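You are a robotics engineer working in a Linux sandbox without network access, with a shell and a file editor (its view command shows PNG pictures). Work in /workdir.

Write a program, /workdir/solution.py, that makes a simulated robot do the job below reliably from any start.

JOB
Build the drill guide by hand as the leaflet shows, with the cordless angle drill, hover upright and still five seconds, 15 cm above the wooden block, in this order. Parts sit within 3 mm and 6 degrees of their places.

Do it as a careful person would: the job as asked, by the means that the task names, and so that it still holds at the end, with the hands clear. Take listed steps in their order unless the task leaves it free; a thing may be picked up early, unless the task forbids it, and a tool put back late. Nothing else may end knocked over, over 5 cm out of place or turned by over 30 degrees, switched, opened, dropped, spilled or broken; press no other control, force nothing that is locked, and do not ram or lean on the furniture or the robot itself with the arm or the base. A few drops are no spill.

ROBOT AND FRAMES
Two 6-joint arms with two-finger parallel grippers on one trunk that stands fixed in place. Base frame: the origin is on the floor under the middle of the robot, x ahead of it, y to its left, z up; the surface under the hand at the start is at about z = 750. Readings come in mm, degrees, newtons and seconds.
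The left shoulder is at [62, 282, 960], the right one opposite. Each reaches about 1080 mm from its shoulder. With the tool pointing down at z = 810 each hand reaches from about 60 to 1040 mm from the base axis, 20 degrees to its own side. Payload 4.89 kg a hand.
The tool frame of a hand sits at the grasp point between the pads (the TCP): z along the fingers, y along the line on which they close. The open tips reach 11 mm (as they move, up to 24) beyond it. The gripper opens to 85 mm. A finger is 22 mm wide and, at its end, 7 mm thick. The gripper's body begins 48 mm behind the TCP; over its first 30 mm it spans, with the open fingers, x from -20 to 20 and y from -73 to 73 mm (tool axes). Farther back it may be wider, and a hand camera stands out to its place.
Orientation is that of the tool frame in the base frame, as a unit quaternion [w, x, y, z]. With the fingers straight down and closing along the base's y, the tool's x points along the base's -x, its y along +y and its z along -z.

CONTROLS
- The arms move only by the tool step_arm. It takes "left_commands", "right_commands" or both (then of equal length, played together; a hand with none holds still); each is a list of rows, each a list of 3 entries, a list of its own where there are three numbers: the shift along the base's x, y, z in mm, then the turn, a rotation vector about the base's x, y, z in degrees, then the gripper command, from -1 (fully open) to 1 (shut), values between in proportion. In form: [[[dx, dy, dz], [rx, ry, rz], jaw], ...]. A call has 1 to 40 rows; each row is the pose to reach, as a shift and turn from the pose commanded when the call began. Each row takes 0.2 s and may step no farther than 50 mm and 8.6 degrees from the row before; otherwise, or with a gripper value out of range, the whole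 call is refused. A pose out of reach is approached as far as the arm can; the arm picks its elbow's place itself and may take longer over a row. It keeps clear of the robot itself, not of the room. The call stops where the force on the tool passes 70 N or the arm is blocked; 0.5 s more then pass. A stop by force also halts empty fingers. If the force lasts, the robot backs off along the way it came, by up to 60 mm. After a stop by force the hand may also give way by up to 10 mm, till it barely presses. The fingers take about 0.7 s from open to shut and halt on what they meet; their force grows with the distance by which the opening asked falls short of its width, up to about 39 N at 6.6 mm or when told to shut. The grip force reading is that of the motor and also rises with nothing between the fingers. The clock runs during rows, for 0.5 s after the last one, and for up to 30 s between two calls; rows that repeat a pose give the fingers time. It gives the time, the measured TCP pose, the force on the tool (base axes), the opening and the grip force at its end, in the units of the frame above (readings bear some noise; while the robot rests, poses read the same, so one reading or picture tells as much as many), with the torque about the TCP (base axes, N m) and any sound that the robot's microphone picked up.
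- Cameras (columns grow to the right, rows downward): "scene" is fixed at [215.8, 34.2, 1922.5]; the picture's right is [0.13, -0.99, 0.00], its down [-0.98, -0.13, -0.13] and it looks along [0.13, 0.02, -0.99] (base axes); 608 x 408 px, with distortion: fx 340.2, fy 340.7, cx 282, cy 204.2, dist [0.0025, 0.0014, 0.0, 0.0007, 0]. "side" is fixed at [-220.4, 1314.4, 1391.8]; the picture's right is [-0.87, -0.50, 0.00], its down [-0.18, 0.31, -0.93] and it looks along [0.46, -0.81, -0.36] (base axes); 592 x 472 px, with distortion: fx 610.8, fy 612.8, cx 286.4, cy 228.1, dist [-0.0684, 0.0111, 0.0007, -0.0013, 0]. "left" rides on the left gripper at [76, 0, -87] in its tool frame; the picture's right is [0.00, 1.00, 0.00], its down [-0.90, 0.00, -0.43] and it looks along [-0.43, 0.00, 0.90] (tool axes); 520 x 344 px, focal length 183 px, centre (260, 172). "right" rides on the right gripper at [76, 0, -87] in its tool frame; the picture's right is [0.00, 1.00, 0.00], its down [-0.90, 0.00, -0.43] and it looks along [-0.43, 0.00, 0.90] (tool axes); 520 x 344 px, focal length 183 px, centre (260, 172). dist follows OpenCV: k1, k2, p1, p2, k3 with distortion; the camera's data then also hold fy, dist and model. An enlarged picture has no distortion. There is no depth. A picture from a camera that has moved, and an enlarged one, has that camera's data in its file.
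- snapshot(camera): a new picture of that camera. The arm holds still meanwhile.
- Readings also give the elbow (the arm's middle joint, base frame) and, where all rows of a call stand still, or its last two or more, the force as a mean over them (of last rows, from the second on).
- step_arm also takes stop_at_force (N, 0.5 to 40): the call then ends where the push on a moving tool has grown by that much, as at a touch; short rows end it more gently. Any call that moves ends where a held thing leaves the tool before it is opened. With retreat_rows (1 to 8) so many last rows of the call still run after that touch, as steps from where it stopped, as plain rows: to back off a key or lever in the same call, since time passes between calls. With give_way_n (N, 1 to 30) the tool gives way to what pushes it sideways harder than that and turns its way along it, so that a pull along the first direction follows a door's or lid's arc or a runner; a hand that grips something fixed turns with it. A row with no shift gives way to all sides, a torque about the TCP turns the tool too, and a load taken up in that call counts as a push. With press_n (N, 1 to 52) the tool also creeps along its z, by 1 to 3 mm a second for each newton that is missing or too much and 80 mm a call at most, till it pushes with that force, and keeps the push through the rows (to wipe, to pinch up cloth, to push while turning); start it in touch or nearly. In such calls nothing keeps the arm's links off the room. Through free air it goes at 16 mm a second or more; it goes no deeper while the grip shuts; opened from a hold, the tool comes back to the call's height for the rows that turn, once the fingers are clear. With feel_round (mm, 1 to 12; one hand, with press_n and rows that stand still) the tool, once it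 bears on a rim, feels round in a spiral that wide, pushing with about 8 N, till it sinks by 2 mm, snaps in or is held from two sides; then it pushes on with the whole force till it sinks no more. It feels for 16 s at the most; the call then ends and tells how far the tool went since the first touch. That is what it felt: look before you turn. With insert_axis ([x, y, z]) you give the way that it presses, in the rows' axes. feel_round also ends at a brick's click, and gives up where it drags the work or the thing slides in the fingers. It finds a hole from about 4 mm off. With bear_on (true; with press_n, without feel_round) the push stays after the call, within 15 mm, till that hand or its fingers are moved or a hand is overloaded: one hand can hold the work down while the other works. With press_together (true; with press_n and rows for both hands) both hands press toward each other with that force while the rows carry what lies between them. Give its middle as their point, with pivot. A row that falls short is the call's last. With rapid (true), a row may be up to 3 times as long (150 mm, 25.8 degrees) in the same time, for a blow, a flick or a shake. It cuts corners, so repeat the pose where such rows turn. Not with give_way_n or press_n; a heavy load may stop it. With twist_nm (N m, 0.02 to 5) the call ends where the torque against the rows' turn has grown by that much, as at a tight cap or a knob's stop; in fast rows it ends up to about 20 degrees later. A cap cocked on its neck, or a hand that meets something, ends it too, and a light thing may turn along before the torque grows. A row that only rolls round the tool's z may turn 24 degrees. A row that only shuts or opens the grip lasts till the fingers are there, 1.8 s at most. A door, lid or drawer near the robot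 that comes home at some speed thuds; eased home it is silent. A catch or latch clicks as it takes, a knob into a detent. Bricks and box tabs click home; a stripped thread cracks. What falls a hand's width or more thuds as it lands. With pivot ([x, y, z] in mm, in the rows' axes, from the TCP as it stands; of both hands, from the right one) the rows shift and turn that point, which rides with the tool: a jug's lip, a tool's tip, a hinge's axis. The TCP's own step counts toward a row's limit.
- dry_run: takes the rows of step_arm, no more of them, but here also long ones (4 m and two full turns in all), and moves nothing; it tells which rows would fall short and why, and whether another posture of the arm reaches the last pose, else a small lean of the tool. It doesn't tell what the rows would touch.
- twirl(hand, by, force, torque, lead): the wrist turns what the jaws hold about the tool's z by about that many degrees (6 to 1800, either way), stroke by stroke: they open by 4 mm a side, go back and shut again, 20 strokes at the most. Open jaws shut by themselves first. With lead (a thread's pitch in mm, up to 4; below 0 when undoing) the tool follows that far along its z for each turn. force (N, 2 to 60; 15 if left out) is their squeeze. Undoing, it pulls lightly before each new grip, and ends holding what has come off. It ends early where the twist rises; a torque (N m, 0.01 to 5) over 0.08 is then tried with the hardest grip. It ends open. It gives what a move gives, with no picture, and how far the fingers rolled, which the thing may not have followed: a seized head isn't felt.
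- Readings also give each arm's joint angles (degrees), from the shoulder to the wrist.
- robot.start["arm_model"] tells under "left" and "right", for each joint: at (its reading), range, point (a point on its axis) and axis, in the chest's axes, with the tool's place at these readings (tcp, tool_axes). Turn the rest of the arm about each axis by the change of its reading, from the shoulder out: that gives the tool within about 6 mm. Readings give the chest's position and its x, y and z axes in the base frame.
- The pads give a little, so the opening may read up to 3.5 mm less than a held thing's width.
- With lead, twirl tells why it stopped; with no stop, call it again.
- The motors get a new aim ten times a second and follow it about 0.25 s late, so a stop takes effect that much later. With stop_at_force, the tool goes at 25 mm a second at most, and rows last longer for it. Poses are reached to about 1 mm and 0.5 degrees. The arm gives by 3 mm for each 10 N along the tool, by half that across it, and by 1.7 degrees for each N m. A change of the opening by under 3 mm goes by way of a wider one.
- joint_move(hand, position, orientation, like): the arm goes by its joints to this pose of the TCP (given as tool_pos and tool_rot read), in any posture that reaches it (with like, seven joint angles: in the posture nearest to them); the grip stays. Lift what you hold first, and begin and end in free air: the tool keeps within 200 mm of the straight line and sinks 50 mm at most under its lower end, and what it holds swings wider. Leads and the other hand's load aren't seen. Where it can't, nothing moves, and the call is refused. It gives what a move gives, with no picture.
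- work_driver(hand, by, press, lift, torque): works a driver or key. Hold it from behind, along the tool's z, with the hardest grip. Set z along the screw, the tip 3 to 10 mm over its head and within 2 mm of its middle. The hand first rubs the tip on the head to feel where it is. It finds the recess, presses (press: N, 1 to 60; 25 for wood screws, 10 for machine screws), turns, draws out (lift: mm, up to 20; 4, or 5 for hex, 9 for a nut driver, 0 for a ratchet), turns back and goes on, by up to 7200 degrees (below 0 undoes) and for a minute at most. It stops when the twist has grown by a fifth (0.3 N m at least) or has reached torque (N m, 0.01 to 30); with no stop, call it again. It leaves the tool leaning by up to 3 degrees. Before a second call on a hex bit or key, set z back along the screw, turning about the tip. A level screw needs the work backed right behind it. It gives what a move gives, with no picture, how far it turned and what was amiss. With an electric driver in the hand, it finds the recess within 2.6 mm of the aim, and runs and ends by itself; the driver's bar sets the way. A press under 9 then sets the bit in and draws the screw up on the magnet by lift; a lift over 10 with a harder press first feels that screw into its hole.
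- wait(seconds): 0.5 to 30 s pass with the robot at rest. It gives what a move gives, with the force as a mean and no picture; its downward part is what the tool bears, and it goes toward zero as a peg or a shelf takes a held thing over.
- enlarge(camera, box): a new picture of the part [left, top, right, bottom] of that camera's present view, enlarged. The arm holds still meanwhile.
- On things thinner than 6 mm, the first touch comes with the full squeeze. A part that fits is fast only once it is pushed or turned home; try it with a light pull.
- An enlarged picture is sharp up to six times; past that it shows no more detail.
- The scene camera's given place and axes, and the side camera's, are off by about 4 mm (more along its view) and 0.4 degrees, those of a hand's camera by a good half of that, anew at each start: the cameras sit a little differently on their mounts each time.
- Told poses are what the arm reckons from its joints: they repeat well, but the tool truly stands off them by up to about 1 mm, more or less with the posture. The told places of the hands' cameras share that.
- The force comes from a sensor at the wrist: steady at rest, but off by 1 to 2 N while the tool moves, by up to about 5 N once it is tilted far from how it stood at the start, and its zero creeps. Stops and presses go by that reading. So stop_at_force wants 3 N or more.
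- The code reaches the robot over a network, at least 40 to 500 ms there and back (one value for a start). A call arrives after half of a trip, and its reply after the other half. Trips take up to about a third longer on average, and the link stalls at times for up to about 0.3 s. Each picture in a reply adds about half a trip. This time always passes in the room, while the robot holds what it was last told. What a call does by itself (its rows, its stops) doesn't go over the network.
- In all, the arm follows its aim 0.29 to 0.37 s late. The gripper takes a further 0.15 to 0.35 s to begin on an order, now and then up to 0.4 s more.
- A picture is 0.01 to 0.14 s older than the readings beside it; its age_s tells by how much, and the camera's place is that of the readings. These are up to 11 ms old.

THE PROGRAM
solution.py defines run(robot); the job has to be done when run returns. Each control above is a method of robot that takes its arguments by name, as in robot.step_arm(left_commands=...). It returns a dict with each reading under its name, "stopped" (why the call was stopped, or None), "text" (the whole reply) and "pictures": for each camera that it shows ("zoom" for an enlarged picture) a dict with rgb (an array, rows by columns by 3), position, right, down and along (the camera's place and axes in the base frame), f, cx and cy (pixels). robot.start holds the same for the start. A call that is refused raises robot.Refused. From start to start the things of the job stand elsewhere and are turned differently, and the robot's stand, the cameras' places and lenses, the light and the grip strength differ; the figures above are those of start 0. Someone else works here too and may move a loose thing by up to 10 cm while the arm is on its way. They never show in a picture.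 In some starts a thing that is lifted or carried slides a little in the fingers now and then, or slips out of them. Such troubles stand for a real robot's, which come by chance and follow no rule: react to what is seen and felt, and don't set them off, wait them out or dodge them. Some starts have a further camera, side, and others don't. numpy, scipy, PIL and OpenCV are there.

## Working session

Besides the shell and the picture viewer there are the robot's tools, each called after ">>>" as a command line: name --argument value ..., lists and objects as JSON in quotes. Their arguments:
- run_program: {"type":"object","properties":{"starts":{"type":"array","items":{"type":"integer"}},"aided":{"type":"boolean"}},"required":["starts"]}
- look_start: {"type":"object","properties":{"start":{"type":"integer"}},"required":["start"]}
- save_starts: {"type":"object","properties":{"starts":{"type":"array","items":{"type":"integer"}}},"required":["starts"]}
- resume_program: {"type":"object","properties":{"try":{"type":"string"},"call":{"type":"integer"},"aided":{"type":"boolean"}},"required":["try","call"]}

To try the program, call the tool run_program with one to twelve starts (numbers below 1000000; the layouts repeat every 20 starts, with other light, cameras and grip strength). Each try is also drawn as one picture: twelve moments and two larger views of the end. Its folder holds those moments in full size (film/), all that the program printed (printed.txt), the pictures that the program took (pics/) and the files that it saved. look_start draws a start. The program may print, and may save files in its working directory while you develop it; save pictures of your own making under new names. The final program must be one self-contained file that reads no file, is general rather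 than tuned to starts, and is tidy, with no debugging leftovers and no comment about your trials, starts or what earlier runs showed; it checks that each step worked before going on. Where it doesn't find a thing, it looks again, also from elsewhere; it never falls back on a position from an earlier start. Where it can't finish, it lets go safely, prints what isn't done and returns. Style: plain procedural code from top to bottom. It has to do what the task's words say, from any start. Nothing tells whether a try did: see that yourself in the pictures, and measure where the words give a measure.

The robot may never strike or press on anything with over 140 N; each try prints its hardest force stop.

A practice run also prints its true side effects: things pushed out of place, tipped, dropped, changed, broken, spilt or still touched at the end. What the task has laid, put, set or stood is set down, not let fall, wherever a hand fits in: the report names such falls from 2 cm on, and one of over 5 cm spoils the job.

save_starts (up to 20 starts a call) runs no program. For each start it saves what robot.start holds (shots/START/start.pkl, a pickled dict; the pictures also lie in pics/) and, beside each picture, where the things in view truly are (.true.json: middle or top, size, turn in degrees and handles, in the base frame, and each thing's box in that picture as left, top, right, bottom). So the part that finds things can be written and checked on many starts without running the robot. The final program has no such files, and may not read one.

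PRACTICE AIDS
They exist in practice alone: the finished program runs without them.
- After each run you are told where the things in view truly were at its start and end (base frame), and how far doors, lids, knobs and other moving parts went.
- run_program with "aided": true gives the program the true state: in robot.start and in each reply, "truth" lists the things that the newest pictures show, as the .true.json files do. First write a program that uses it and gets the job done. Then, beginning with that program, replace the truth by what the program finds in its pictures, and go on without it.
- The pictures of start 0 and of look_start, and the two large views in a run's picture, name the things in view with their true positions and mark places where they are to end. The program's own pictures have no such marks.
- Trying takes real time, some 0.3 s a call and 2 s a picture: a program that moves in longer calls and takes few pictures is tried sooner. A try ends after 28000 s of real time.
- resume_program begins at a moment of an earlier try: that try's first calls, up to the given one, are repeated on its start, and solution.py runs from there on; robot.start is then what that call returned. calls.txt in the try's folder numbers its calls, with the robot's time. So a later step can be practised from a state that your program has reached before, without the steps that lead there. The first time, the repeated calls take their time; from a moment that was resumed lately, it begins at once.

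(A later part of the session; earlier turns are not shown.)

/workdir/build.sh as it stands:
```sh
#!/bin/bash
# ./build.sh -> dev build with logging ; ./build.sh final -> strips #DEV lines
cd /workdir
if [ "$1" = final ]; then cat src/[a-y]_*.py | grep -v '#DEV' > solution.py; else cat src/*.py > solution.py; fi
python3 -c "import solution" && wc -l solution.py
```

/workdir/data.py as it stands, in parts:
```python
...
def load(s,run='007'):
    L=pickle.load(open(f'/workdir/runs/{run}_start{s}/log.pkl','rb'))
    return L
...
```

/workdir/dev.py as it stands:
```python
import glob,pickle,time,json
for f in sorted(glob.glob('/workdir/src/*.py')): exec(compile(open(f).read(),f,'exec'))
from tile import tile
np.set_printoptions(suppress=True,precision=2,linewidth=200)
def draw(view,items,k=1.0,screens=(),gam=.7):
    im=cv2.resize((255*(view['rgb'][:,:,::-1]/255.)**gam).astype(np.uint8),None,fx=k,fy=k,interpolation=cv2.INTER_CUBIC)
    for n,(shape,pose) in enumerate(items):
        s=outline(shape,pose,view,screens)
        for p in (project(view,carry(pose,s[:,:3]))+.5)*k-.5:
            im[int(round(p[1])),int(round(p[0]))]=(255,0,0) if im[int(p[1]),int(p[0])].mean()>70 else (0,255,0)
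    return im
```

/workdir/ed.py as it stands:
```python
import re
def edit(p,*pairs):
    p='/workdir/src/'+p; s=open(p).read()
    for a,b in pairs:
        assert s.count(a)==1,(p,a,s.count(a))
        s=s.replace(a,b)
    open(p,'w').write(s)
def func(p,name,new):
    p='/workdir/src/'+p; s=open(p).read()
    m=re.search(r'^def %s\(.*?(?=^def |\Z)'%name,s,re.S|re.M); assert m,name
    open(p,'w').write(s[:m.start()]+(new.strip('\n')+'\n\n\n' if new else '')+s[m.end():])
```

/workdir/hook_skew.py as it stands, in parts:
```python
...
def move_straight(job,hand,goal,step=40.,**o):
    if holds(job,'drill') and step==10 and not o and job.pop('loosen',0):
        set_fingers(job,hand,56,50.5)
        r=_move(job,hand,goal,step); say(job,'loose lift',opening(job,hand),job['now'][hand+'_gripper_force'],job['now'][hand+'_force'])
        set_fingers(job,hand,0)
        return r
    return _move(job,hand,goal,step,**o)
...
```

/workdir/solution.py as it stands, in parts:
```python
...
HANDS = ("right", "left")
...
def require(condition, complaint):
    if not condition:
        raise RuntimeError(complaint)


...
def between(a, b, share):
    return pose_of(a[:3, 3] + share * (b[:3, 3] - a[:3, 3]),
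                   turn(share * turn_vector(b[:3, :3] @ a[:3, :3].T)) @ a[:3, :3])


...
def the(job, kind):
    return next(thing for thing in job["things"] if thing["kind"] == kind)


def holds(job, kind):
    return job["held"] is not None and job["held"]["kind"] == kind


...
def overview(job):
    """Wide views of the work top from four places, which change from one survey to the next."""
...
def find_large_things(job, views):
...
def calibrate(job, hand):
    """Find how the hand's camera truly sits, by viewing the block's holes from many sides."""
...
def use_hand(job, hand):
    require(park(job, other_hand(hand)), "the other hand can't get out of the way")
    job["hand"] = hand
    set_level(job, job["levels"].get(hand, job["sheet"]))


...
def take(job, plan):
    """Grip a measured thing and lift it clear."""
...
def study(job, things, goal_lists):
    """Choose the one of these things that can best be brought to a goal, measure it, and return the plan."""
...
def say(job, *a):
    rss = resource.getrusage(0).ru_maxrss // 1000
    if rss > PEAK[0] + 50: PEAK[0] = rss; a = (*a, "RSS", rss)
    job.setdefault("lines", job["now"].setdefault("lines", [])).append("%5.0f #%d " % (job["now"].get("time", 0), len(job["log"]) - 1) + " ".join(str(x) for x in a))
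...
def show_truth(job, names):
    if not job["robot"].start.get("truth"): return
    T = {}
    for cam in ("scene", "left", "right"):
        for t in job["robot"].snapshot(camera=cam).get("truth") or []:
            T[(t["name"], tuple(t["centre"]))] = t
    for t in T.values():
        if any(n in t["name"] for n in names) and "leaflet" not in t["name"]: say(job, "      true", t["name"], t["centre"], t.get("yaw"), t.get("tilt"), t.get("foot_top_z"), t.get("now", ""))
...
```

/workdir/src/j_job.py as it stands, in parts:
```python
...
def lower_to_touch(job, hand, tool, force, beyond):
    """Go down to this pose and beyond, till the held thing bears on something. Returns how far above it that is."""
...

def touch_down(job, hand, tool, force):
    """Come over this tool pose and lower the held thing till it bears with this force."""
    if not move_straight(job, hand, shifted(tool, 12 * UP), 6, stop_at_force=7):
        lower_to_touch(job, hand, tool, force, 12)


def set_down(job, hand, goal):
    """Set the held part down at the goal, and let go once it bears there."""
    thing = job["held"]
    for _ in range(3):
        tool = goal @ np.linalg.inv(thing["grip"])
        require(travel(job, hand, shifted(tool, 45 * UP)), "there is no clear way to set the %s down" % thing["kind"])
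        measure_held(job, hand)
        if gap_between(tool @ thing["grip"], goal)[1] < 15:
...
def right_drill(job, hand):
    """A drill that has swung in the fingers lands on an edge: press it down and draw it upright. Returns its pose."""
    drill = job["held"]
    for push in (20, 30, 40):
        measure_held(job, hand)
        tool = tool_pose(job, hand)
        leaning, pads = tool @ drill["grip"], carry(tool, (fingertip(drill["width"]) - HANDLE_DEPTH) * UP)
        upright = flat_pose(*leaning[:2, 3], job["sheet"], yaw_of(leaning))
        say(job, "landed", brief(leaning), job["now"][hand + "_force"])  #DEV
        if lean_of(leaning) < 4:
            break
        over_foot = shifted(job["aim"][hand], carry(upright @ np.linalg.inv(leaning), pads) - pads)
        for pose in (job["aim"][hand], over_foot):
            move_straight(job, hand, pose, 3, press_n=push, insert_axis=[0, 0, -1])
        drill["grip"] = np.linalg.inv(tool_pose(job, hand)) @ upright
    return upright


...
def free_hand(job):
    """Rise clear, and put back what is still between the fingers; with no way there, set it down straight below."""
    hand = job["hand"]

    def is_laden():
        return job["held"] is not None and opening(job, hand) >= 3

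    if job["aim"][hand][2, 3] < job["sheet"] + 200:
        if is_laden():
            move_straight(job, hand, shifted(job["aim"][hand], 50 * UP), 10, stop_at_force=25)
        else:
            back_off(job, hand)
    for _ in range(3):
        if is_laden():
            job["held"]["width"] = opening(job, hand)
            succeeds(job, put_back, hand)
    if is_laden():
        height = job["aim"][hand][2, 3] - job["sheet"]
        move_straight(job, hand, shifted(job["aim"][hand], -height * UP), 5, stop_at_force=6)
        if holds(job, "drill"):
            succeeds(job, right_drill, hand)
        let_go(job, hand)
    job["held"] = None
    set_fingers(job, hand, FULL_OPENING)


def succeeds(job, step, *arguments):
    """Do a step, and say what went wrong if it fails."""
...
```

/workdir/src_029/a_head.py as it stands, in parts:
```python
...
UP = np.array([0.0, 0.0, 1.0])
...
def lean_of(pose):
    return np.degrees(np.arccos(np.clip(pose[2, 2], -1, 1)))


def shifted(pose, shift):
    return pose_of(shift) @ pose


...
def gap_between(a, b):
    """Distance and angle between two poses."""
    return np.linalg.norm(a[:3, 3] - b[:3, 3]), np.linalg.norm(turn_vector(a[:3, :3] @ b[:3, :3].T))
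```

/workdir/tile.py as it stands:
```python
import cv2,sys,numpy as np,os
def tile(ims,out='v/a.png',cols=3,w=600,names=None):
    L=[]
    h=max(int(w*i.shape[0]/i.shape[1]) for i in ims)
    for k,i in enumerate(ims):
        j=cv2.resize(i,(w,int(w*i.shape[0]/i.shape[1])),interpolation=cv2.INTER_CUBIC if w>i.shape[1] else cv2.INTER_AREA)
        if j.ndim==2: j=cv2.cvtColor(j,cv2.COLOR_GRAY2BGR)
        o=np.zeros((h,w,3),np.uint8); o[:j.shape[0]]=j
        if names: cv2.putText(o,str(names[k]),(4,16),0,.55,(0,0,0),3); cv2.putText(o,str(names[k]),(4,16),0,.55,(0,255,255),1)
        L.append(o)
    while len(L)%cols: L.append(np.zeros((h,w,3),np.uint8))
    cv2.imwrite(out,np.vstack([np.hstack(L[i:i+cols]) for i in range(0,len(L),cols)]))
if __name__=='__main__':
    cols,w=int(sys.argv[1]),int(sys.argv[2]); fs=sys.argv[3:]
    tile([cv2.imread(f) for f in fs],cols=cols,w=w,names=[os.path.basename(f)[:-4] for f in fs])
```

```bash
cd /workdir && for s in 42 320; do echo == $s; grep -E "PHASE|watched|landed|loose drill|take drill|TROUBLE|hover 1|true|width|stop|held|pre drill|loose lift" runs/030_start$s/log.txt | cut -c1-150; done
```

```text
== 42
   99 #19 === PHASE -22 0
  138 #25 loose drill (678.8 8.9 762.0 y-65.4 l0.0) 0.67 was (678.1 8.7 762.0 y-65.4 l0.0)
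  138 #25 take drill right z [ 0.87  0.04 -0.5 ] in part [ 0.32  0.8  -0.5 ] w 50.0 gap 16 cost 10.65 to (506.5 208.6 1000.6 y-35.4 l0.0)
  144 #27 pre drill 0.76 0.76 RSS 238
  152 #27    width 51.2 26.6 [-2.2, 1.4, 0.1]
  152 #28 held [ 0.1  0.2 -0.5  0.   0.5 -0.2] 0.7
  154 #29 held [-0.   0.   0.4  0.  -0.1  0. ] 0.67
  160 #30 held [ 8.4  2.4 -1.7 -2.7  2.7 -0.4] 0.64
  160 #30 hover 1 (500.7 208.2 993.6 y-32.8 l2.8) [-1.3, 1.3, -14.8] 50.9
  162 #31 held [ 0.1 -0.1  0.  -0.1  0.1 -0.1] 0.64
  162 #31 hover 1 (506.6 207.8 1000.1 y-35.5 l0.3) [-2.3, 0.3, -14.8] 50.9
  170 #32 held [-0.   0.  -0.   0.  -0.   0.1] 0.65
  170 #32 hover 1.3 (507.0 207.9 999.8 y-35.5 l0.2) [-1.7, 0.5, -15.3] 50.9
  175 #33 held [ 2.9  0.5 -0.  -1.9  0.7 -0.9] 0.69
  181 #33    stop: stopped in row 10 (right hand): the force on the tool changed by as much as was asked; the commanded pose now lies on the row's lin
  181 #34 held [-3.3  0.1  5.4 -0.3 -2.9 -0.2] 0.64
  181 #34 landed (685.1 6.7 762.0 y-65.0 l0.8) [-1.0, 2.0, -10.3]
  187 #36 pre drill 0.75 0.75
  187 #36       true cordless angle drill [685.0, 9.0, 956.0] -64.0 0 [818.0, 1093.0] 
  187 #36       true drill trigger [687.0, 5.0, 941.0] None None None -0.0
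  187 #36 === PHASE None 1
  225 #42 loose drill (686.1 6.1 762.0 y-64.7 l0.0) 0.68 was (685.0 6.0 762.0 y-64.6 l0.0)
  225 #42 take drill right z [ 0.78  0.37 -0.5 ] in part [ 0.    0.87 -0.5 ] w 50.0 gap 16 cost 2.73 to (506.2 208.3 1001.0 y-64.6 l0.0)
  230 #44 pre drill 0.72 0.72
  239 #44    width 50.9 26.0 [-1.0, -1.8, 0.0]
  239 #45 held [ 0.8  0.  -1.1 -0.3 -0.7  0. ] 0.61
  244 #45 loose lift 51.2 2.0 [-0.9, 0.7, -14.9]
  246 #46 held [ 33.7   0.5 -21.   -1.4  12.7  -0.1] 0.29
  258 #48 watched [ 45.5  -2.9 -19.6  -8.1  17.4  -6.5] 0.37
  258 #48 TROUBLE the drill has slipped, and needs a new grip
  266 #49 held [-12.3   1.   44.8   9.1 -18.5   6.2] 0.34
  281 #51 watched [ -5.8 -10.6   0.7   0.1  -0.5  -3.1] 0.57
  290 #51    stop: stopped in row 11 (right hand): the force on the tool changed by as much as was asked; the commanded pose now lies on the row's lin
  290 #52 held [-2.6 10.6 10.4  8.8 -3.   6.8] 0.46
  305 #54 watched [-2.1 10.  -3.6 -0.2  1.6  3.6] 0.55
  305 #54 landed (682.4 14.1 775.2 y-66.3 l17.8) [-1.7, 1.3, -14.3]
  315 #55 held [-0.3 -3.3 -0.8 -0.1  1.1 -0.5] 0.68
  326 #57 watched [ 0.9 -1.5  0.8 -1.3 -0.2 -1.1] 0.58
  326 #57 landed (681.6 13.0 760.2 y-64.6 l0.3) [-0.9, -1.6, 3.2]
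  339 #59 pre drill 0.72 0.72
  341 #59       true cordless angle drill [683.0, 14.0, 956.0] -64.0 0 [818.0, 1093.0] 
  341 #59       true drill trigger [685.0, 10.0, 941.0] None None None -0.0
  377 #65 loose drill (684.1 10.7 762.0 y-64.5 l0.0) 0.67 was (683.0 10.3 762.0 y-64.5 l0.0)
  377 #65 take drill right z [ 0.78  0.37 -0.5 ] in part [ 0.    0.87 -0.5 ] w 50.0 gap 16 cost 2.68 to (506.5 208.6 1001.0 y-64.5 l0.0)
  383 #67 pre drill 0.72 0.72
  391 #67    width 50.9 26.2 [-1.8, -0.2, 0.4]
  391 #68 held [ 0.9 -0.1 -1.1 -0.2 -0.2  0. ] 0.57
  394 #69 held [ 35.8  -3.9 -16.6  -0.4  16.1  -2.3] 0.51
  405 #71 watched [ 35.8  -1.5 -17.4  -7.6  14.6  -5. ] 0.53
  405 #71 TROUBLE the drill has slipped, and needs a new grip
  413 #72 held [ 0.2 -2.4  1.4 -0.7  0.8 -0.4] 0.63
  427 #74 watched [-0.7  0.7  1.2 -2.9 -0.  -0.8] 0.56
  436 #74    stop: stopped in row 9 (right hand): the force on the tool changed by as much as was asked; the commanded pose now lies on the row's line
  436 #75 held [ 1.2 -3.  -0.1  0.4  0.9 -0.2] 0.67
  452 #77 watched [ 0.3 -1.7 -1.4  0.   0.4 -0.1] 0.55
  452 #77 landed (682.3 7.6 773.7 y-64.5 l14.8) [-1.7, 0.7, -12.2]
  461 #78 held [-0.4 -1.6 -1.2  0.9  0.5  0.6] 0.63
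  472 #80 watched [ 1.2 -1.2  1.1  0.3  0.3 -0.4] 0.57
  472 #80 landed (682.3 6.3 760.1 y-64.4 l0.7) [-2.0, -1.5, 3.6]
  485 #82 pre drill 0.72 0.72
  486 #82       true cordless angle drill [684.0, 7.0, 956.0] -63.0 0 [818.0, 1093.0] 
  486 #82       true drill trigger [686.0, 3.0, 941.0] None None None -0.0
  524 #88 loose drill (684.4 3.5 762.0 y-63.5 l0.0) 0.67 was (684.3 3.0 762.0 y-63.4 l0.0)
  524 #88 take drill right z [ 0.78  0.39 -0.5 ] in part [ 0.    0.87 -0.5 ] w 50.0 gap 16 cost 2.74 to (506.9 208.8 1001.0 y-63.4 l0.0)
  530 #90 pre drill 0.75 0.75
  539 #90    width 50.9 26.4 [-1.6, 0.9, 0.5]
  539 #91 held [ 0.6 -0.1 -1.1 -0.4 -0.6  0.1] 0.61
  542 #92 held [-0.3  0.   0.7  0.  -0.4  0. ] 0.58
  547 #93 held [ 0.  -0.4  0.9  0.9 -0.1  0.2] 0.51
  547 #93 hover 1 (508.5 209.0 1000.0 y-63.8 l0.3) [-0.7, 0.9, -15.3] 50.9
  555 #94 held [ 0.1 -0.1  0.1  0.3  0.1 -0. ] 0.51
  555 #94 hover 1.3 (508.4 209.0 999.9 y-64.1 l0.4) [-0.7, 1.1, -15.7] 50.9
  560 #95 held [-0.   0.6 -1.1 -1.2  0.  -0.2] 0.58
  563 #95    stop: stopped in row 6 (right hand): the force on the tool changed by as much as was asked; the commanded pose now lies on the row's line
  563 #96 held [ 4.1  1.4  1.6 -1.   1.5 -0.1] 0.56
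  563 #96 landed (682.5 4.7 799.6 y-61.8 l1.1) [-1.1, 0.8, -15.6]
  569 #98 pre drill 0.08 0.7
  569 #98 TROUBLE the drill isn't seen where it was set down
  574 #98       true cordless angle drill [674.0, -22.0, 956.0] -64.0 0 [818.0, 1093.0] 
  574 #98       true drill trigger [675.0, -26.0, 941.0] None None None -0.0
  574 #98 === PHASE -11 0
  612 #104 loose drill (674.4 -25.4 762.0 y-64.8 l0.0) 0.64 was (673.0 -26.0 762.0 y-64.0 l0.0)
  612 #104 take drill right z [ 0.84  0.21 -0.5 ] in part [ 0.17  0.85 -0.5 ] w 50.0 gap 16 cost 6.78 to (506.4 208.7 1001.0 y-49.0 l0.0)
  620 #106 pre drill 0.73 0.73
  628 #106    width 50.9 26.7 [-1.8, 0.9, 0.6]
  628 #107 held [ 0.8  0.2 -0.9 -0.6 -0.6  0. ] 0.64
  631 #108 held [-0.1 -0.   0.5  0.1 -0.3  0. ] 0.63
  636 #109 held [ 0.4 -0.1 -0.3  0.8  1.6  0.1] 0.58
  636 #109 hover 1 (506.5 209.1 1000.2 y-49.6 l1.5) [-1.2, 0.7, -14.5] 50.9
  644 #110 held [ 0.1  0.  -0.1  0.1  0.1  0.1] 0.59
  644 #110 hover 1.3 (506.3 208.5 1000.7 y-49.9 l1.7) [-0.8, 1.0, -15.4] 50.9
  650 #111 held [ 4.6  0.8 -0.9  1.1 -0.1  1.4] 0.61
  655 #111    stop: stopped in row 9 (right hand): the force on the tool changed by as much as was asked; the commanded pose now lies on the row's lin
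  655 #112 held [-0.6 -0.1  1.1  0.2 -0.6  0. ] 0.62
  655 #112 landed (685.9 2.4 762.1 y-63.7 l0.5) [-1.7, 0.6, -10.7]
  662 #114 pre drill 0.74 0.74
  662 #114       true cordless angle drill [687.0, 6.0, 956.0] -64.0 0 [819.0, 1093.0] 
  662 #114       true drill trigger [689.0, 2.0, 941.0] None None None -0.0
  662 #114 === PHASE -11 1
  700 #120 loose drill (687.7 2.8 762.0 y-64.0 l0.0) 0.67 was (686.8 2.5 762.0 y-63.8 l0.0)
  700 #120 take drill right z [ 0.84  0.22 -0.5 ] in part [ 0.17  0.85 -0.5 ] w 50.0 gap 16 cost 6.6 to (506.6 208.6 1001.0 y-48.8 l0.0)
  706 #122 pre drill 0.71 0.71 RSS 289
  714 #122    width 50.9 26.3 [-2.0, 0.3, 0.7]
  714 #123 held [ 0.7  0.4 -0.8 -0.4 -0.5  0.1] 0.64
  719 #123 loose lift 51.8 4.9 [-1.3, 0.4, -15.5]
  721 #124 held [ 35.7   0.4 -30.6  -0.1  14.1  -0. ] 0.25
  734 #126 watched [ 38.   -6.9 -13.7  -4.4  14.4  -6.7] 0.52
  734 #126 TROUBLE the drill has slipped, and needs a new grip
  742 #127 held [-0.3 -2.2 -4.2 -0.5  1.6 -0.7] 0.34
  754 #129 watched [-0.5 -1.7 -0.7  0.   0.1 -0.4] 0.57
  763 #129    stop: stopped in row 9 (right hand): the force on the tool changed by as much as was asked; the commanded pose now lies on the row's lin
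  763 #130 held [ 1.  -1.9 -0.5  0.9  1.4  0.5] 0.68
  778 #132 watched [ 1.5  1.3 -1.1 -0.8  0.8  0.2] 0.55
  778 #132 landed (685.8 2.7 772.1 y-63.5 l15.2) [-1.4, 1.0, -13.4]
  788 #133 held [-0.5 -3.5 -0.7  5.5  0.5  3. ] 0.57
  800 #135 watched [ 1.5 -2.3  1.   0.3 -0.2 -0.1] 0.57
  800 #135 landed (685.4 0.3 759.9 y-63.6 l0.3) [-1.7, -0.4, 3.4]
  813 #137 pre drill 0.73 0.73
  815 #137       true cordless angle drill [688.0, -1.0, 956.0] -63.0 0 [818.0, 1093.0] 
  815 #137       true drill trigger [690.0, -5.0, 941.0] None None None -0.0
  852 #143 loose drill (688.8 -4.1 762.0 y-63.4 l0.0) 0.67 was (687.6 -4.2 762.0 y-63.3 l0.0)
  852 #143 take drill right z [ 0.77  0.39 -0.5 ] in part [ 0.    0.87 -0.5 ] w 50.0 gap 16 cost 2.85 to (506.0 208.4 1001.0 y-63.3 l0.0)
  858 #145 pre drill 0.72 0.72
  866 #145    width 50.9 26.9 [-1.1, -2.5, 0.4]
  866 #146 held [ 0.7  0.2 -0.8 -0.1 -0.3  0.1] 0.59
  868 #147 held [-0.2  0.1  0.7  0.1 -0.4  0.1] 0.57
  874 #148 held [ 0.2 -0.2 -0.2  0.7  1.4  0. ] 0.52
  874 #148 hover 1 (506.5 208.3 1000.5 y-63.9 l1.3) [-2.0, 1.6, -15.7] 50.9
  882 #149 held [ 0.1  0.  -0.  -0.1  0.  -0.1] 0.52
  882 #149 hover 1.3 (506.4 208.4 1000.4 y-63.6 l1.3) [-1.6, 0.5, -15.8] 50.9
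  888 #150 held [-0.1  0.2  0.1 -0.8 -1.2 -0.1] 0.55
  893 #150    stop: stopped in row 9 (right hand): the force on the tool changed by as much as was asked; the commanded pose now lies on the row's lin
  893 #151 held [ 0.2  0.1 -0.8 -0.3  0.2  0. ] 0.62
  893 #151 landed (689.2 -4.1 761.9 y-63.0 l0.5) [-0.2, 0.9, -10.5]
  900 #153 pre drill 0.74 0.74
  900 #153       true cordless angle drill [689.0, 0.0, 956.0] -63.0 0 [818.0, 1093.0] 
  900 #153       true drill trigger [691.0, -4.0, 941.0] None None None -0.0
== 320
  103 #19 === PHASE -22 0
  145 #25 loose drill (728.5 9.2 762.0 y-65.4 l0.0) 0.66 was (728.7 9.8 762.0 y-65.4 l0.0)
  145 #25 take drill right z [ 0.87  0.04 -0.5 ] in part [ 0.32  0.8  -0.5 ] w 50.0 gap 16 cost 10.61 to (557.0 208.8 1000.5 y-35.4 l0.0)
  151 #27 pre drill 0.7 0.7 RSS 232
  159 #27    width 51.1 34.9 [-2.5, 1.5, 0.3]
  159 #28 held [-0.1  0.5  0.1  0.1  0.4  0. ] 0.67
  164 #29 held [ 33.6  -0.9 -18.2  -0.9  11.2  -0.4] 0.2
  176 #31 watched [ 42.5  -1.3  -7.1 -12.   10.7  -8.9] 0.35
  176 #31 TROUBLE the drill has slipped, and needs a new grip
  186 #32 held [-11.   -0.3   7.8  12.4  -6.7   8.1] 0.26
  201 #34 watched [-6.3 -5.4 -1.2  4.4 -0.9  0.6] 0.57
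  211 #34    stop: stopped in row 9 (right hand): the force on the tool changed by as much as was asked; the commanded pose now lies on the row's line
  211 #35 held [ 2.3 -2.3 -2.1  1.2  1.4  0.3] 0.68
  226 #37 watched [ 0.5  0.2 -0.2 -0.5  0.3 -0. ] 0.56
  226 #37 landed (728.5 8.0 771.9 y-64.9 l11.1) [-1.1, 0.5, -10.3]
  234 #38 held [-1.3 -1.3  1.5  0.4 -0.1  0.4] 0.61
  248 #40 watched [ 0.5 -1.4  1.8  0.6 -0.  -0.1] 0.57
  248 #40 landed (728.5 6.3 760.4 y-65.3 l0.5) [-1.0, -0.9, 4.2]
  261 #42 pre drill 0.71 0.71
  264 #42       true cordless angle drill [730.0, 8.0, 956.0] -65.0 0 [818.0, 1093.0] 
  264 #42       true drill trigger [731.0, 4.0, 941.0] None None None -0.0
  303 #48 loose drill (729.8 5.2 762.0 y-65.3 l0.0) 0.66 was (730.0 4.8 762.0 y-65.3 l0.0)
  303 #48 take drill right z [ 0.79  0.36 -0.5 ] in part [ 0.    0.87 -0.5 ] w 50.0 gap 16 cost 2.65 to (556.8 208.3 1001.0 y-65.3 l0.0)
  309 #50 pre drill 0.69 0.69
  318 #50    width 51.1 35.2 [-0.3, 0.6, 0.5]
  318 #51 held [ 0.1  0.4  0.7 -0.3  0.3 -0. ] 0.64
  321 #52 held [0.2 0.  0.1 0.1 0.1 0. ] 0.57
  326 #53 held [-0.1 -0.4  0.6  0.5 -0.1  0. ] 0.55
  326 #53 hover 1 (558.0 207.9 1000.0 y-65.5 l0.5) [0.4, -0.2, -14.7] 51.1
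  335 #54 held [-0.1  0.   0.2 -0.1 -0.1 -0.1] 0.54
  335 #54 hover 1.3 (558.3 208.0 1000.1 y-65.4 l0.5) [0.1, 0.4, -14.2] 51.1
  341 #55 held [-0.1  0.3 -0.5 -0.4 -0.1  0. ] 0.61
  347 #55    stop: stopped in row 9 (right hand): the force on the tool changed by as much as was asked; the commanded pose now lies on the row's line
  347 #56 held [ 0.5  0.1 -1.  -0.1  0.6 -0. ] 0.64
  347 #56 landed (728.9 4.6 761.9 y-65.3 l0.4) [1.4, 1.7, -9.6]
  355 #58 pre drill 0.7 0.7
  355 #58       true cordless angle drill [728.0, 7.0, 956.0] -65.0 0 [818.0, 1093.0] 
  355 #58       true drill trigger [730.0, 3.0, 941.0] None None None -0.0
  355 #58 === PHASE None 1
  394 #64 loose drill (728.7 4.1 762.0 y-65.7 l0.0) 0.66 was (728.5 4.6 762.0 y-65.6 l0.0)
  394 #64 take drill right z [ 0.79  0.36 -0.5 ] in part [ 0.    0.87 -0.5 ] w 50.0 gap 16 cost 2.65 to (557.1 208.7 1001.0 y-65.6 l0.0)
  400 #66 pre drill 0.69 0.69
  408 #66    width 50.8 35.0 [0.3, 1.2, 0.3]
  408 #67 held [-0.   0.2  0.2 -0.3  0.4 -0.1] 0.66
  414 #67 loose lift 51.1 2.0 [0.1, 1.0, -15.2]
  416 #68 held [39.6 -5.  -2.2  3.1  8.6 -0.9] 0.34
  428 #70 watched [ 40.9  -3.5 -28.3  -6.5  17.8  -6. ] 0.47
  428 #70 TROUBLE the drill has slipped, and needs a new grip
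  437 #71 held [-14.2   3.9  58.9   5.7 -23.9   6.4] 0.28
  452 #73 watched [-2.7 -6.1  0.8  0.4 -0.4 -1.4] 0.57
  460 #73    stop: stopped in row 9 (right hand): the force on the tool changed by as much as was asked; the commanded pose now lies on the row's line
  460 #74 held [ 2.4 -2.  -2.3 -0.2  1.4  0. ] 0.71
  477 #76 watched [ 0.8  0.2 -0.5 -0.5  0.5  0. ] 0.57
  477 #76 landed (726.9 4.1 777.0 y-65.3 l19.0) [-0.2, 0.3, -13.0]
  487 #77 held [ 1.3 -0.2 -6.4  1.2  3.1  0.4] 0.69
  500 #79 watched [ 2.5 -0.6 -4.1  0.8  2.4 -0.3] 0.56
  500 #79 landed (721.9 0.8 761.6 y-65.7 l2.8) [-1.1, 3.1, 3.5]
  514 #81 pre drill 0.69 0.69
  516 #81       true cordless angle drill [728.0, 3.0, 956.0] -62.0 0 [818.0, 1093.0] 
  516 #81       true drill trigger [730.0, -1.0, 941.0] None None None -0.0
  557 #87 loose drill (728.8 -0.1 762.0 y-62.2 l0.0) 0.67 was (729.6 0.2 762.0 y-61.9 l0.0)
  557 #87 take drill right z [ 0.77  0.4  -0.5 ] in part [ 0.    0.87 -0.5 ] w 50.0 gap 16 cost 2.7 to (557.3 208.5 1001.0 y-61.9 l0.0)
  563 #89 pre drill 0.71 0.71
  573 #89    width 50.8 34.5 [-0.4, 1.7, 0.6]
  573 #90 held [ 0.1  0.5  0.2 -0.2  0.5 -0. ] 0.66
  576 #91 held [ 0.1  0.1  0.3 -0.2 -0.  -0.1] 0.57
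  582 #92 held [ 0.6 -0.3 -0.6 -0.2 -1.8  0.2] 0.57
  582 #92 hover 1 (556.2 207.3 1000.2 y-62.0 l1.7) [-0.3, 0.7, -14.6] 50.8
  590 #93 held [ 0.2  0.1 -0.2 -0.3  0.2 -0.2] 0.58
  590 #93 hover 1.3 (555.9 207.3 1000.2 y-61.6 l1.5) [0.4, 0.9, -14.5] 50.8
  595 #94 held [-1.   0.2  1.2  0.6  1.3  0. ] 0.6
  602 #94    stop: stopped in row 9 (right hand): the force on the tool changed by as much as was asked; the commanded pose now lies on the row's line
  602 #95 held [ 0.2  0.  -0.5  0.2  0.3  0.1] 0.65
  602 #95 landed (727.8 -0.7 761.9 y-62.5 l0.5) [0.7, 2.6, -9.5]
  608 #97 pre drill 0.72 0.72
  608 #97       true cordless angle drill [727.0, 2.0, 956.0] -62.0 0 [818.0, 1093.0] 
  608 #97       true drill trigger [729.0, -2.0, 941.0] None None None -0.0
  608 #97 === PHASE -11 0
  649 #103 loose drill (728.2 -1.4 762.0 y-62.8 l0.0) 0.67 was (727.7 -0.6 762.0 y-62.7 l0.0)
  649 #103 take drill right z [ 0.83  0.24 -0.5 ] in part [ 0.17  0.85 -0.5 ] w 50.0 gap 16 cost 6.6 to (557.0 208.6 1001.0 y-47.7 l0.0)
  655 #105 pre drill 0.75 0.75
  663 #105    width 50.8 34.8 [-0.6, 1.5, 0.5]
  663 #106 held [ 0.9  0.6 -0.9 -0.2  1.  -0.1] 0.63
  666 #107 held [-0.4  0.   0.9  0.3 -0.4  0.2] 0.62
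  672 #108 held [ 1.6 -0.9 -0.6  0.9  1.6 -0.2] 0.48
  672 #108 hover 1 (556.5 208.1 999.6 y-48.7 l1.4) [-0.1, 1.2, -14.0] 50.8
  680 #109 held [ 0.2  0.  -0.1  0.2  0.2  0.1] 0.48
  680 #109 hover 1.3 (556.4 207.8 999.5 y-48.8 l1.6) [0.7, 0.4, -14.5] 50.8
  687 #110 held [-1.4  0.9  0.2 -0.9 -1.4  0.2] 0.62
  693 #110    stop: stopped in row 10 (right hand): the force on the tool changed by as much as was asked; the commanded pose now lies on the row's li
  693 #111 held [ 0.2  0.1 -0.7 -0.3  0.3 -0.1] 0.65
  693 #111 landed (727.7 -1.6 762.2 y-62.3 l1.0) [0.6, 3.0, -10.3]
  701 #113 pre drill 0.75 0.75
  701 #113       true cordless angle drill [728.0, 1.0, 956.0] -62.0 0 [819.0, 1093.0] 
  701 #113       true drill trigger [730.0, -3.0, 941.0] None None None -0.0
  701 #113 === PHASE -11 1
  742 #119 loose drill (728.7 -1.7 762.0 y-62.5 l0.0) 0.67 was (728.6 -1.5 762.0 y-62.4 l0.0)
  742 #119 take drill right z [ 0.83  0.25 -0.5 ] in part [ 0.17  0.85 -0.5 ] w 50.0 gap 16 cost 6.59 to (557.2 208.7 1001.0 y-47.4 l0.0)
  748 #121 pre drill 0.76 0.76 RSS 285
  756 #121    width 50.8 34.8 [-0.2, 2.0, 0.0]
  756 #122 held [ 0.5  0.3 -1.  -0.2  1.  -0. ] 0.68
  761 #122 loose lift 51.1 2.3 [0.3, 1.4, -15.2]
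  763 #123 held [35.8 -2.  15.6  1.2  1.6 -0.3] 0.42
  776 #125 watched [ 38.5  -0.3 -14.4  -1.8  11.6  -3.2] 0.51
  776 #125 TROUBLE the drill has slipped, and needs a new grip
  785 #126 held [-2.5 -1.6 29.3  3.1 -9.9  2.9] 0.42
  802 #128 watched [-3.7 -7.5  1.9  0.5 -0.5 -1.6] 0.57
  811 #128    stop: stopped in row 9 (right hand): the force on the tool changed by as much as was asked; the commanded pose now lies on the row's lin
  811 #129 held [ 2.9 -1.6 -3.2  0.6  1.8  0.4] 0.66
  826 #131 watched [ 1.   1.5 -1.6 -0.6  0.8  0.2] 0.54
  826 #131 landed (726.1 -0.8 772.6 y-61.9 l13.2) [0.1, 0.8, -13.7]
  835 #132 held [ 0.6 -2.5 -4.1  2.2  2.2  0.9] 0.67
  848 #134 watched [ 1.1 -1.9 -1.6  1.3  1.4 -0.1] 0.58
  848 #134 landed (723.8 -3.5 761.6 y-62.9 l1.8) [-0.9, 1.7, 4.5]
  861 #136 pre drill 0.73 0.73
  864 #136       true cordless angle drill [726.0, -3.0, 956.0] -63.0 0 [819.0, 1093.0] 
  864 #136       true drill trigger [728.0, -6.0, 941.0] None None None -0.0
  903 #142 loose drill (726.7 -5.5 762.0 y-63.0 l0.0) 0.65 was (727.0 -6.2 762.0 y-62.9 l0.0)
  903 #142 take drill right z [ 0.77  0.39 -0.5 ] in part [ 0.    0.87 -0.5 ] w 50.0 gap 16 cost 2.74 to (556.7 208.4 1001.0 y-62.9 l0.0)
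  910 #144 pre drill 0.73 0.73
  918 #144    width 51.1 34.8 [-0.9, 1.6, 1.1]
  918 #145 held [ 0.   0.2  0.  -0.1  0.5 -0. ] 0.65
  921 #146 held [ 0.1  0.1  0.2 -0.3 -0.  -0.1] 0.59
  927 #147 held [ 0.8 -0.1 -0.9 -0.5 -1.5  0. ] 0.58
  927 #147 hover 1 (556.0 207.6 1000.2 y-62.4 l1.6) [0.2, 1.6, -14.6] 50.8
  935 #148 held [-0.1  0.   0.2  0.2 -0.2  0.2] 0.59
  935 #148 hover 1.3 (556.2 207.7 1000.3 y-62.7 l1.7) [-0.5, 1.7, -14.2] 50.8
  941 #149 held [-1.   0.1  1.1  0.4  1.4 -0.1] 0.57
  947 #149    stop: stopped in row 8 (right hand): the force on the tool changed by as much as was asked; the commanded pose now lies on the row's lin
  947 #150 held [ 0.4 -0.1 -0.9  0.2  0.6  0. ] 0.65
  947 #150 landed (726.2 -5.7 761.9 y-62.9 l0.5) [-0.2, 2.4, -10.1]
  954 #152 pre drill 0.71 0.71
  954 #152       true cordless angle drill [726.0, -3.0, 956.0] -63.0 0 [819.0, 1093.0] 
  954 #152       true drill trigger [728.0, -7.0, 941.0] None None None -0.0
```

```bash
cd /workdir && cat > t55.py <<'EOF'
from dev import *
import sys
L=pickle.load(open(f'runs/{sys.argv[1]}/log.pkl','rb'))['log']; last=None
for i,v in enumerate(L):
    for t in v['truth'] or []:
        if 'direction switch' in t['name']:
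            print(i,v['tag'],{k:t[k] for k in t if k in('now','centre','at','joint','value')}) if (t.get('now')!=last) else print(i,end=' ')
            last=t.get('now')
print(t)
EOF
python3 t55.py 030_start42
```

```text
2 wide {'centre': [675.0, 20.0, 974.0], 'now': -0.0}
4 5 6 7 8 9 10 11 12 13 14 15 16 17 18 19 22 23 24 25 26 27 28 29 30 31 32 33 34 35 36 39 40 41 42 43 44 45 46 47 48 49 50 51 52 53 54 55 56 57 58 59 62 63 64 65 66 67 68 69 70 71 72 73 74 75 76 77 78 79 80 81 82 85 86 87 88 89 90 91 92 93 94 95 96 97 pre drill {'centre': [675.0, -13.0, 974.0], 'now': 5.0}
98 101 102 103 104 105 106 107 108 109 110 111 112 113 114 117 118 119 120 121 122 123 124 125 126 127 128 129 130 131 132 133 134 135 136 137 140 141 142 143 144 145 146 147 148 149 150 151 152 153 {'name': 'drill guide leaflet', 'centre': [533.0, 598.0, 883.0], 'size': [420.0, 193.0, 265.0], 'yaw': -91.0, 'tilt': 0, 'foot_top_z': [750.0, 1015.0]}
```

```bash
cd /workdir && python3 - <<'EOF'
from ed import *
func('j_job.py','touch_down','''def touch_down(job, hand, tool, force):
    """Come over this tool pose and lower the held thing till it bears with this force.

    A slide between the fingers can feel like a touch, so an early stop counts only if it comes again at that height.
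    """
    move_straight(job, hand, shifted(tool, 12 * UP), 6, stop_at_force=7)
    last_height = np.inf
    for _ in range(5):
        height = lower_to_touch(job, hand, tool, force, 12)
        if height < 4 or height > last_height - 2:
            break
        last_height = height
''')
edit('j_job.py',('''        if lean_of(leaning) < 4:
''','''        if lean_of(leaning) < 4 and gap_between(leaning, upright)[0] < 7:
'''),
('''        height = job["aim"][hand][2, 3] - job["sheet"]
        move_straight(job, hand, shifted(job["aim"][hand], -height * UP), 5, stop_at_force=6)
''','''        height = job["aim"][hand][2, 3] - job["sheet"]
        succeeds(job, touch_down, hand, shifted(job["aim"][hand], -height * UP), 6)
'''))
EOF
grep -h "down: miss" runs/030*/log.txt | awk '{print $0}' | cut -c1-110 | head -50; for s in 65 53 48 71; do echo == $s; grep -E "PHASE|landed|TROUBLE|hover 1.3|true cordless" runs/030_start$s/log.txt | cut -c1-100 | grep -E "hover|true|PHASE" | cut -c10-75 | paste -sd' ' | sed 's/true cordless angle drill//g; s/  */ /g'; done
```

```text
  211 #34    down: miss [-0.71  0.67  0.78] [-0.8, 1.5, -12.0] before -15.6
  347 #55    down: miss [-0.37 -0.4  -0.4 ] [1.4, 1.7, -9.6] before -14.8
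  460 #73    down: miss [-0.01 -0.1   1.63] [1.5, 0.2, -10.3] before -14.8
  602 #94    down: miss [-0.55 -0.45 -0.42] [0.7, 2.6, -9.5] before -15.1
  693 #110    down: miss [-0.18 -0.23 -0.8 ] [0.6, 3.0, -10.3] before -14.6
  811 #128    down: miss [-0.58 -0.16  1.82] [0.6, 0.4, -12.3] before -14.3
  947 #149    down: miss [-0.25  0.07 -0.43] [-0.2, 2.4, -10.1] before -14.4
  181 #33    down: miss [-0.57 -0.1  -5.36] [-1.0, 2.0, -10.3] before -15.7
  290 #51    down: miss [-1.23  0.24 -4.55] [-0.7, 2.2, -9.0] before -15.6
  436 #74    down: miss [-1.17  1.06 -0.01] [-1.7, 2.3, -10.5] before -14.5
  655 #111    down: miss [-1.1  -0.81 -1.37] [-1.7, 0.6, -10.7] before -15.5
  763 #129    down: miss [ 0.56 -0.91  1.05] [0.2, 0.8, -10.8] before -15.4
  893 #150    down: miss [ 0.82  0.05 -0.7 ] [-0.2, 0.9, -10.5] before -14.8
  199 #32    down: miss [ 0.44 -0.23 -0.67] [0.7, 2.9, -12.5] before -16.5
  322 #50    down: miss [0.29 0.08 0.84] [1.3, 2.4, -15.0] before -16.6
  467 #71    down: miss [ 0.38 -0.28 -1.47] [0.6, 2.8, -14.1] before -16.8
  561 #87    down: miss [-0.09  0.02 -0.28] [0.9, 2.5, -11.7] before -15.6
  684 #105    down: miss [-0.83  0.03 -0.68] [0.5, 3.1, -10.1] before -15.9
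  832 #126    down: miss [ 0.4   0.08 -0.6 ] [0.9, 2.8, -13.8] before -16.5
  201 #32    down: miss [-0.09 -0.47 -1.21] [1.1, -0.3, -8.8] before -13.0
  320 #50    down: miss [-0.07 -0.11  0.27] [1.7, -0.1, -9.5] before -12.6
  472 #71    down: miss [ 0.03 -0.03 -0.95] [0.5, 1.6, -8.4] before -12.8
  570 #87    down: miss [ 0.17  0.38 -1.14] [0.7, -0.2, -7.9] before -12.9
  687 #105    down: miss [ 0.11 -0.41  0.48] [1.0, -0.3, -9.5] before -13.3
  831 #126    down: miss [ 0.15 -0.54 -0.71] [0.1, 1.5, -8.1] before -12.8
  187 #32    down: miss [-0.13  0.67 -0.88] [1.0, -4.2, -8.0] before -14.2
  314 #50    down: miss [-0.73 -0.89 -2.29] [-0.2, -5.6, -9.1] before -14.3
  458 #71    down: miss [ 0.24  0.   -0.84] [1.9, -4.6, -9.3] before -14.5
  555 #88    down: miss [-0.61  0.33 -1.13] [-0.4, -2.9, -10.9] before -14.4
  672 #106    down: miss [-0.65 -0.   -1.89] [0.1, -5.1, -10.0] before -14.6
  817 #127    down: miss [ 0.74  0.08 -1.04] [1.5, -2.3, -9.9] before -14.2
  188 #32    down: miss [-0.7   0.43 -2.93] [0.7, 0.4, -7.6] before -11.6
  312 #50    down: miss [-0.37 -0.31  1.57] [2.1, 1.4, -8.2] before -11.4
  452 #71    down: miss [ 0.3   0.05 -0.35] [1.5, 0.8, -8.4] before -11.9
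  544 #88    down: miss [-0.67 -0.18 -1.16] [2.3, 1.5, -7.5] before -11.6
  664 #106    down: miss [-0.34 -0.77  2.58] [2.3, 1.6, -8.7] before -11.9
  808 #128    down: miss [-0.48 -0.58 -1.05] [-0.9, 0.8, -9.0] before -11.9
== 65
 === PHASE -22 0 hover 1.3 (823.3 107.4 1000.9 y-109.3 l0.1) [-0.6, -4.0, -14.7] 5 [807.0, -153.0, 956.0] -110.0 0 [ === PHASE None 1 [804.0, -154.0, 956.0] -108.0 0 [ hover 1.3 (824.0 107.0 1000.9 y-107.5 l1.2) [1.1, -3.7, -14.5] 50 [805.0, -154.0, 956.0] -107.0 0 [ === PHASE -11 0 hover 1.3 (822.8 108.1 1000.8 y-106.9 l0.1) [0.4, -3.5, -14.5] 50 [806.0, -155.0, 956.0] -107.0 0 [ === PHASE -11 1 4 [800.0, -156.0, 956.0] -108.0 0 6 hover 1.3 (823.9 107.3 1000.7 y-108.4 l1.4) [1.2, -3.1, -14.6] 5 0 [803.0, -156.0, 956.0] -107.0 0 
== 53
 === PHASE -11 0 hover 1.3 (453.6 207.6 1000.1 y-50.2 l0.3) [0.1, 0.4, -12.9] 50.9 [678.0, 63.0, 956.0] -64.0 0 [819 === PHASE None 1 [675.0, 59.0, 956.0] -61.0 0 [818 hover 1.3 (454.1 207.7 1000.3 y-60.3 l0.1) [-0.4, 0.9, -12.9] 51. [674.0, 59.0, 956.0] -60.0 0 [818 === PHASE -22 0 hover 1.3 (453.9 206.5 1000.2 y-30.2 l0.1) [-0.4, 0.4, -13.1] 51. [675.0, 60.0, 956.0] -60.0 0 [819 === PHASE -11 1 3 [672.0, 57.0, 956.0] -59.0 0 [81 5 hover 1.3 (453.2 206.6 999.9 y-58.9 l0.4) [0.2, 0.5, -14.2] 51.1 9 [671.0, 57.0, 956.0] -59.0 0 [81
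== 48
 === PHASE -11 0 hover 1.3 (504.5 109.8 1000.0 y-50.2 l0.2) [-0.5, 1.8, -17.4] 50. [679.0, -87.0, 956.0] -65.0 0 [81 === PHASE None 1 [678.0, -90.0, 956.0] -64.0 0 [81 hover 1.3 (505.6 110.3 1000.8 y-63.6 l1.2) [-0.4, 2.6, -17.2] 50. [679.0, -89.0, 956.0] -63.0 0 [81 === PHASE -22 0 hover 1.3 (504.8 110.0 1000.9 y-47.7 l0.3) [0.0, 2.0, -16.9] 51.1 [678.0, -89.0, 956.0] -63.0 0 [81 === PHASE -11 1 3 [678.0, -94.0, 956.0] -64.0 0 [8 5 hover 1.3 (504.1 109.5 1000.4 y-64.0 l0.4) [0.6, 2.1, -17.0] 50. 9 [678.0, -93.0, 956.0] -64.0 0 [8
== 71
 === PHASE -22 0 hover 1.3 (507.4 59.0 1000.8 y-50.5 l0.4) [0.5, 1.3, -13.1] 51.2 [681.0, -138.0, 956.0] -65.0 0 [8 === PHASE None 1 [681.0, -141.0, 956.0] -60.0 0 [8 hover 1.3 (506.4 58.1 1000.5 y-60.5 l1.3) [0.6, 0.3, -12.4] 50.7 [681.0, -140.0, 956.0] -60.0 0 [8 === PHASE -11 0 hover 1.3 (507.0 57.7 1001.2 y-61.3 l0.2) [0.8, 1.7, -12.9] 50.4 [683.0, -140.0, 956.0] -60.0 0 [8 === PHASE -11 1 4 [679.0, -144.0, 956.0] -61.0 0 [ 7 hover 1.3 (505.9 58.5 1000.4 y-60.4 l0.4) [0.9, 0.8, -12.9] 50.7 1 [681.0, -144.0, 956.0] -60.0 0 [
```

```bash
cd /workdir && cat > hook_early.py <<'EOF'

_move=move_straight
def move_straight(job,hand,goal,step=40.,**o):
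    if holds(job,'drill') and o.get('stop_at_force') in (7,12) and job.get('early',0)>0:
        job['early']-=1; _move(job,hand,between(job['aim'][hand],goal,.25),step); say(job,'FAKE STOP'); return 'fake'
    return _move(job,hand,goal,step,**o)
_td=touch_down; _pb=put_back
def touch_down(job,*a):
    if not job.pop('skip',0): _td(job,*a)
def put_back(job,hand):
    require(not job.get('noway'),'fake no way'); _pb(job,hand)
def work(job):
    find_large_things(job, overview(job))
    for hand in HANDS: use_hand(job, hand); calibrate(job, hand)
    for mode in ({'early':3},{'skip':1},{'noway':1},{'noway':0}):
        say(job,'=== PHASE',mode); job['hovered']=False; job.update(mode)
        find_large_things(job, overview(job))
        if job.get('noway'):
            drill=the(job,'drill'); take(job,study(job,[drill],[[{'pose':drill['pose'],'cost':0}]])); job['early']=1; ok=False
        else: ok=succeeds(job,hover_drill)
        if not ok: succeeds(job,free_hand)
        show_truth(job,('angle drill',))
    for hand in HANDS: succeeds(job, park, hand)
EOF
./build.sh && cat hook_early.py >> solution.py && python3 -c "import solution"
```

```text
2026 solution.py
```

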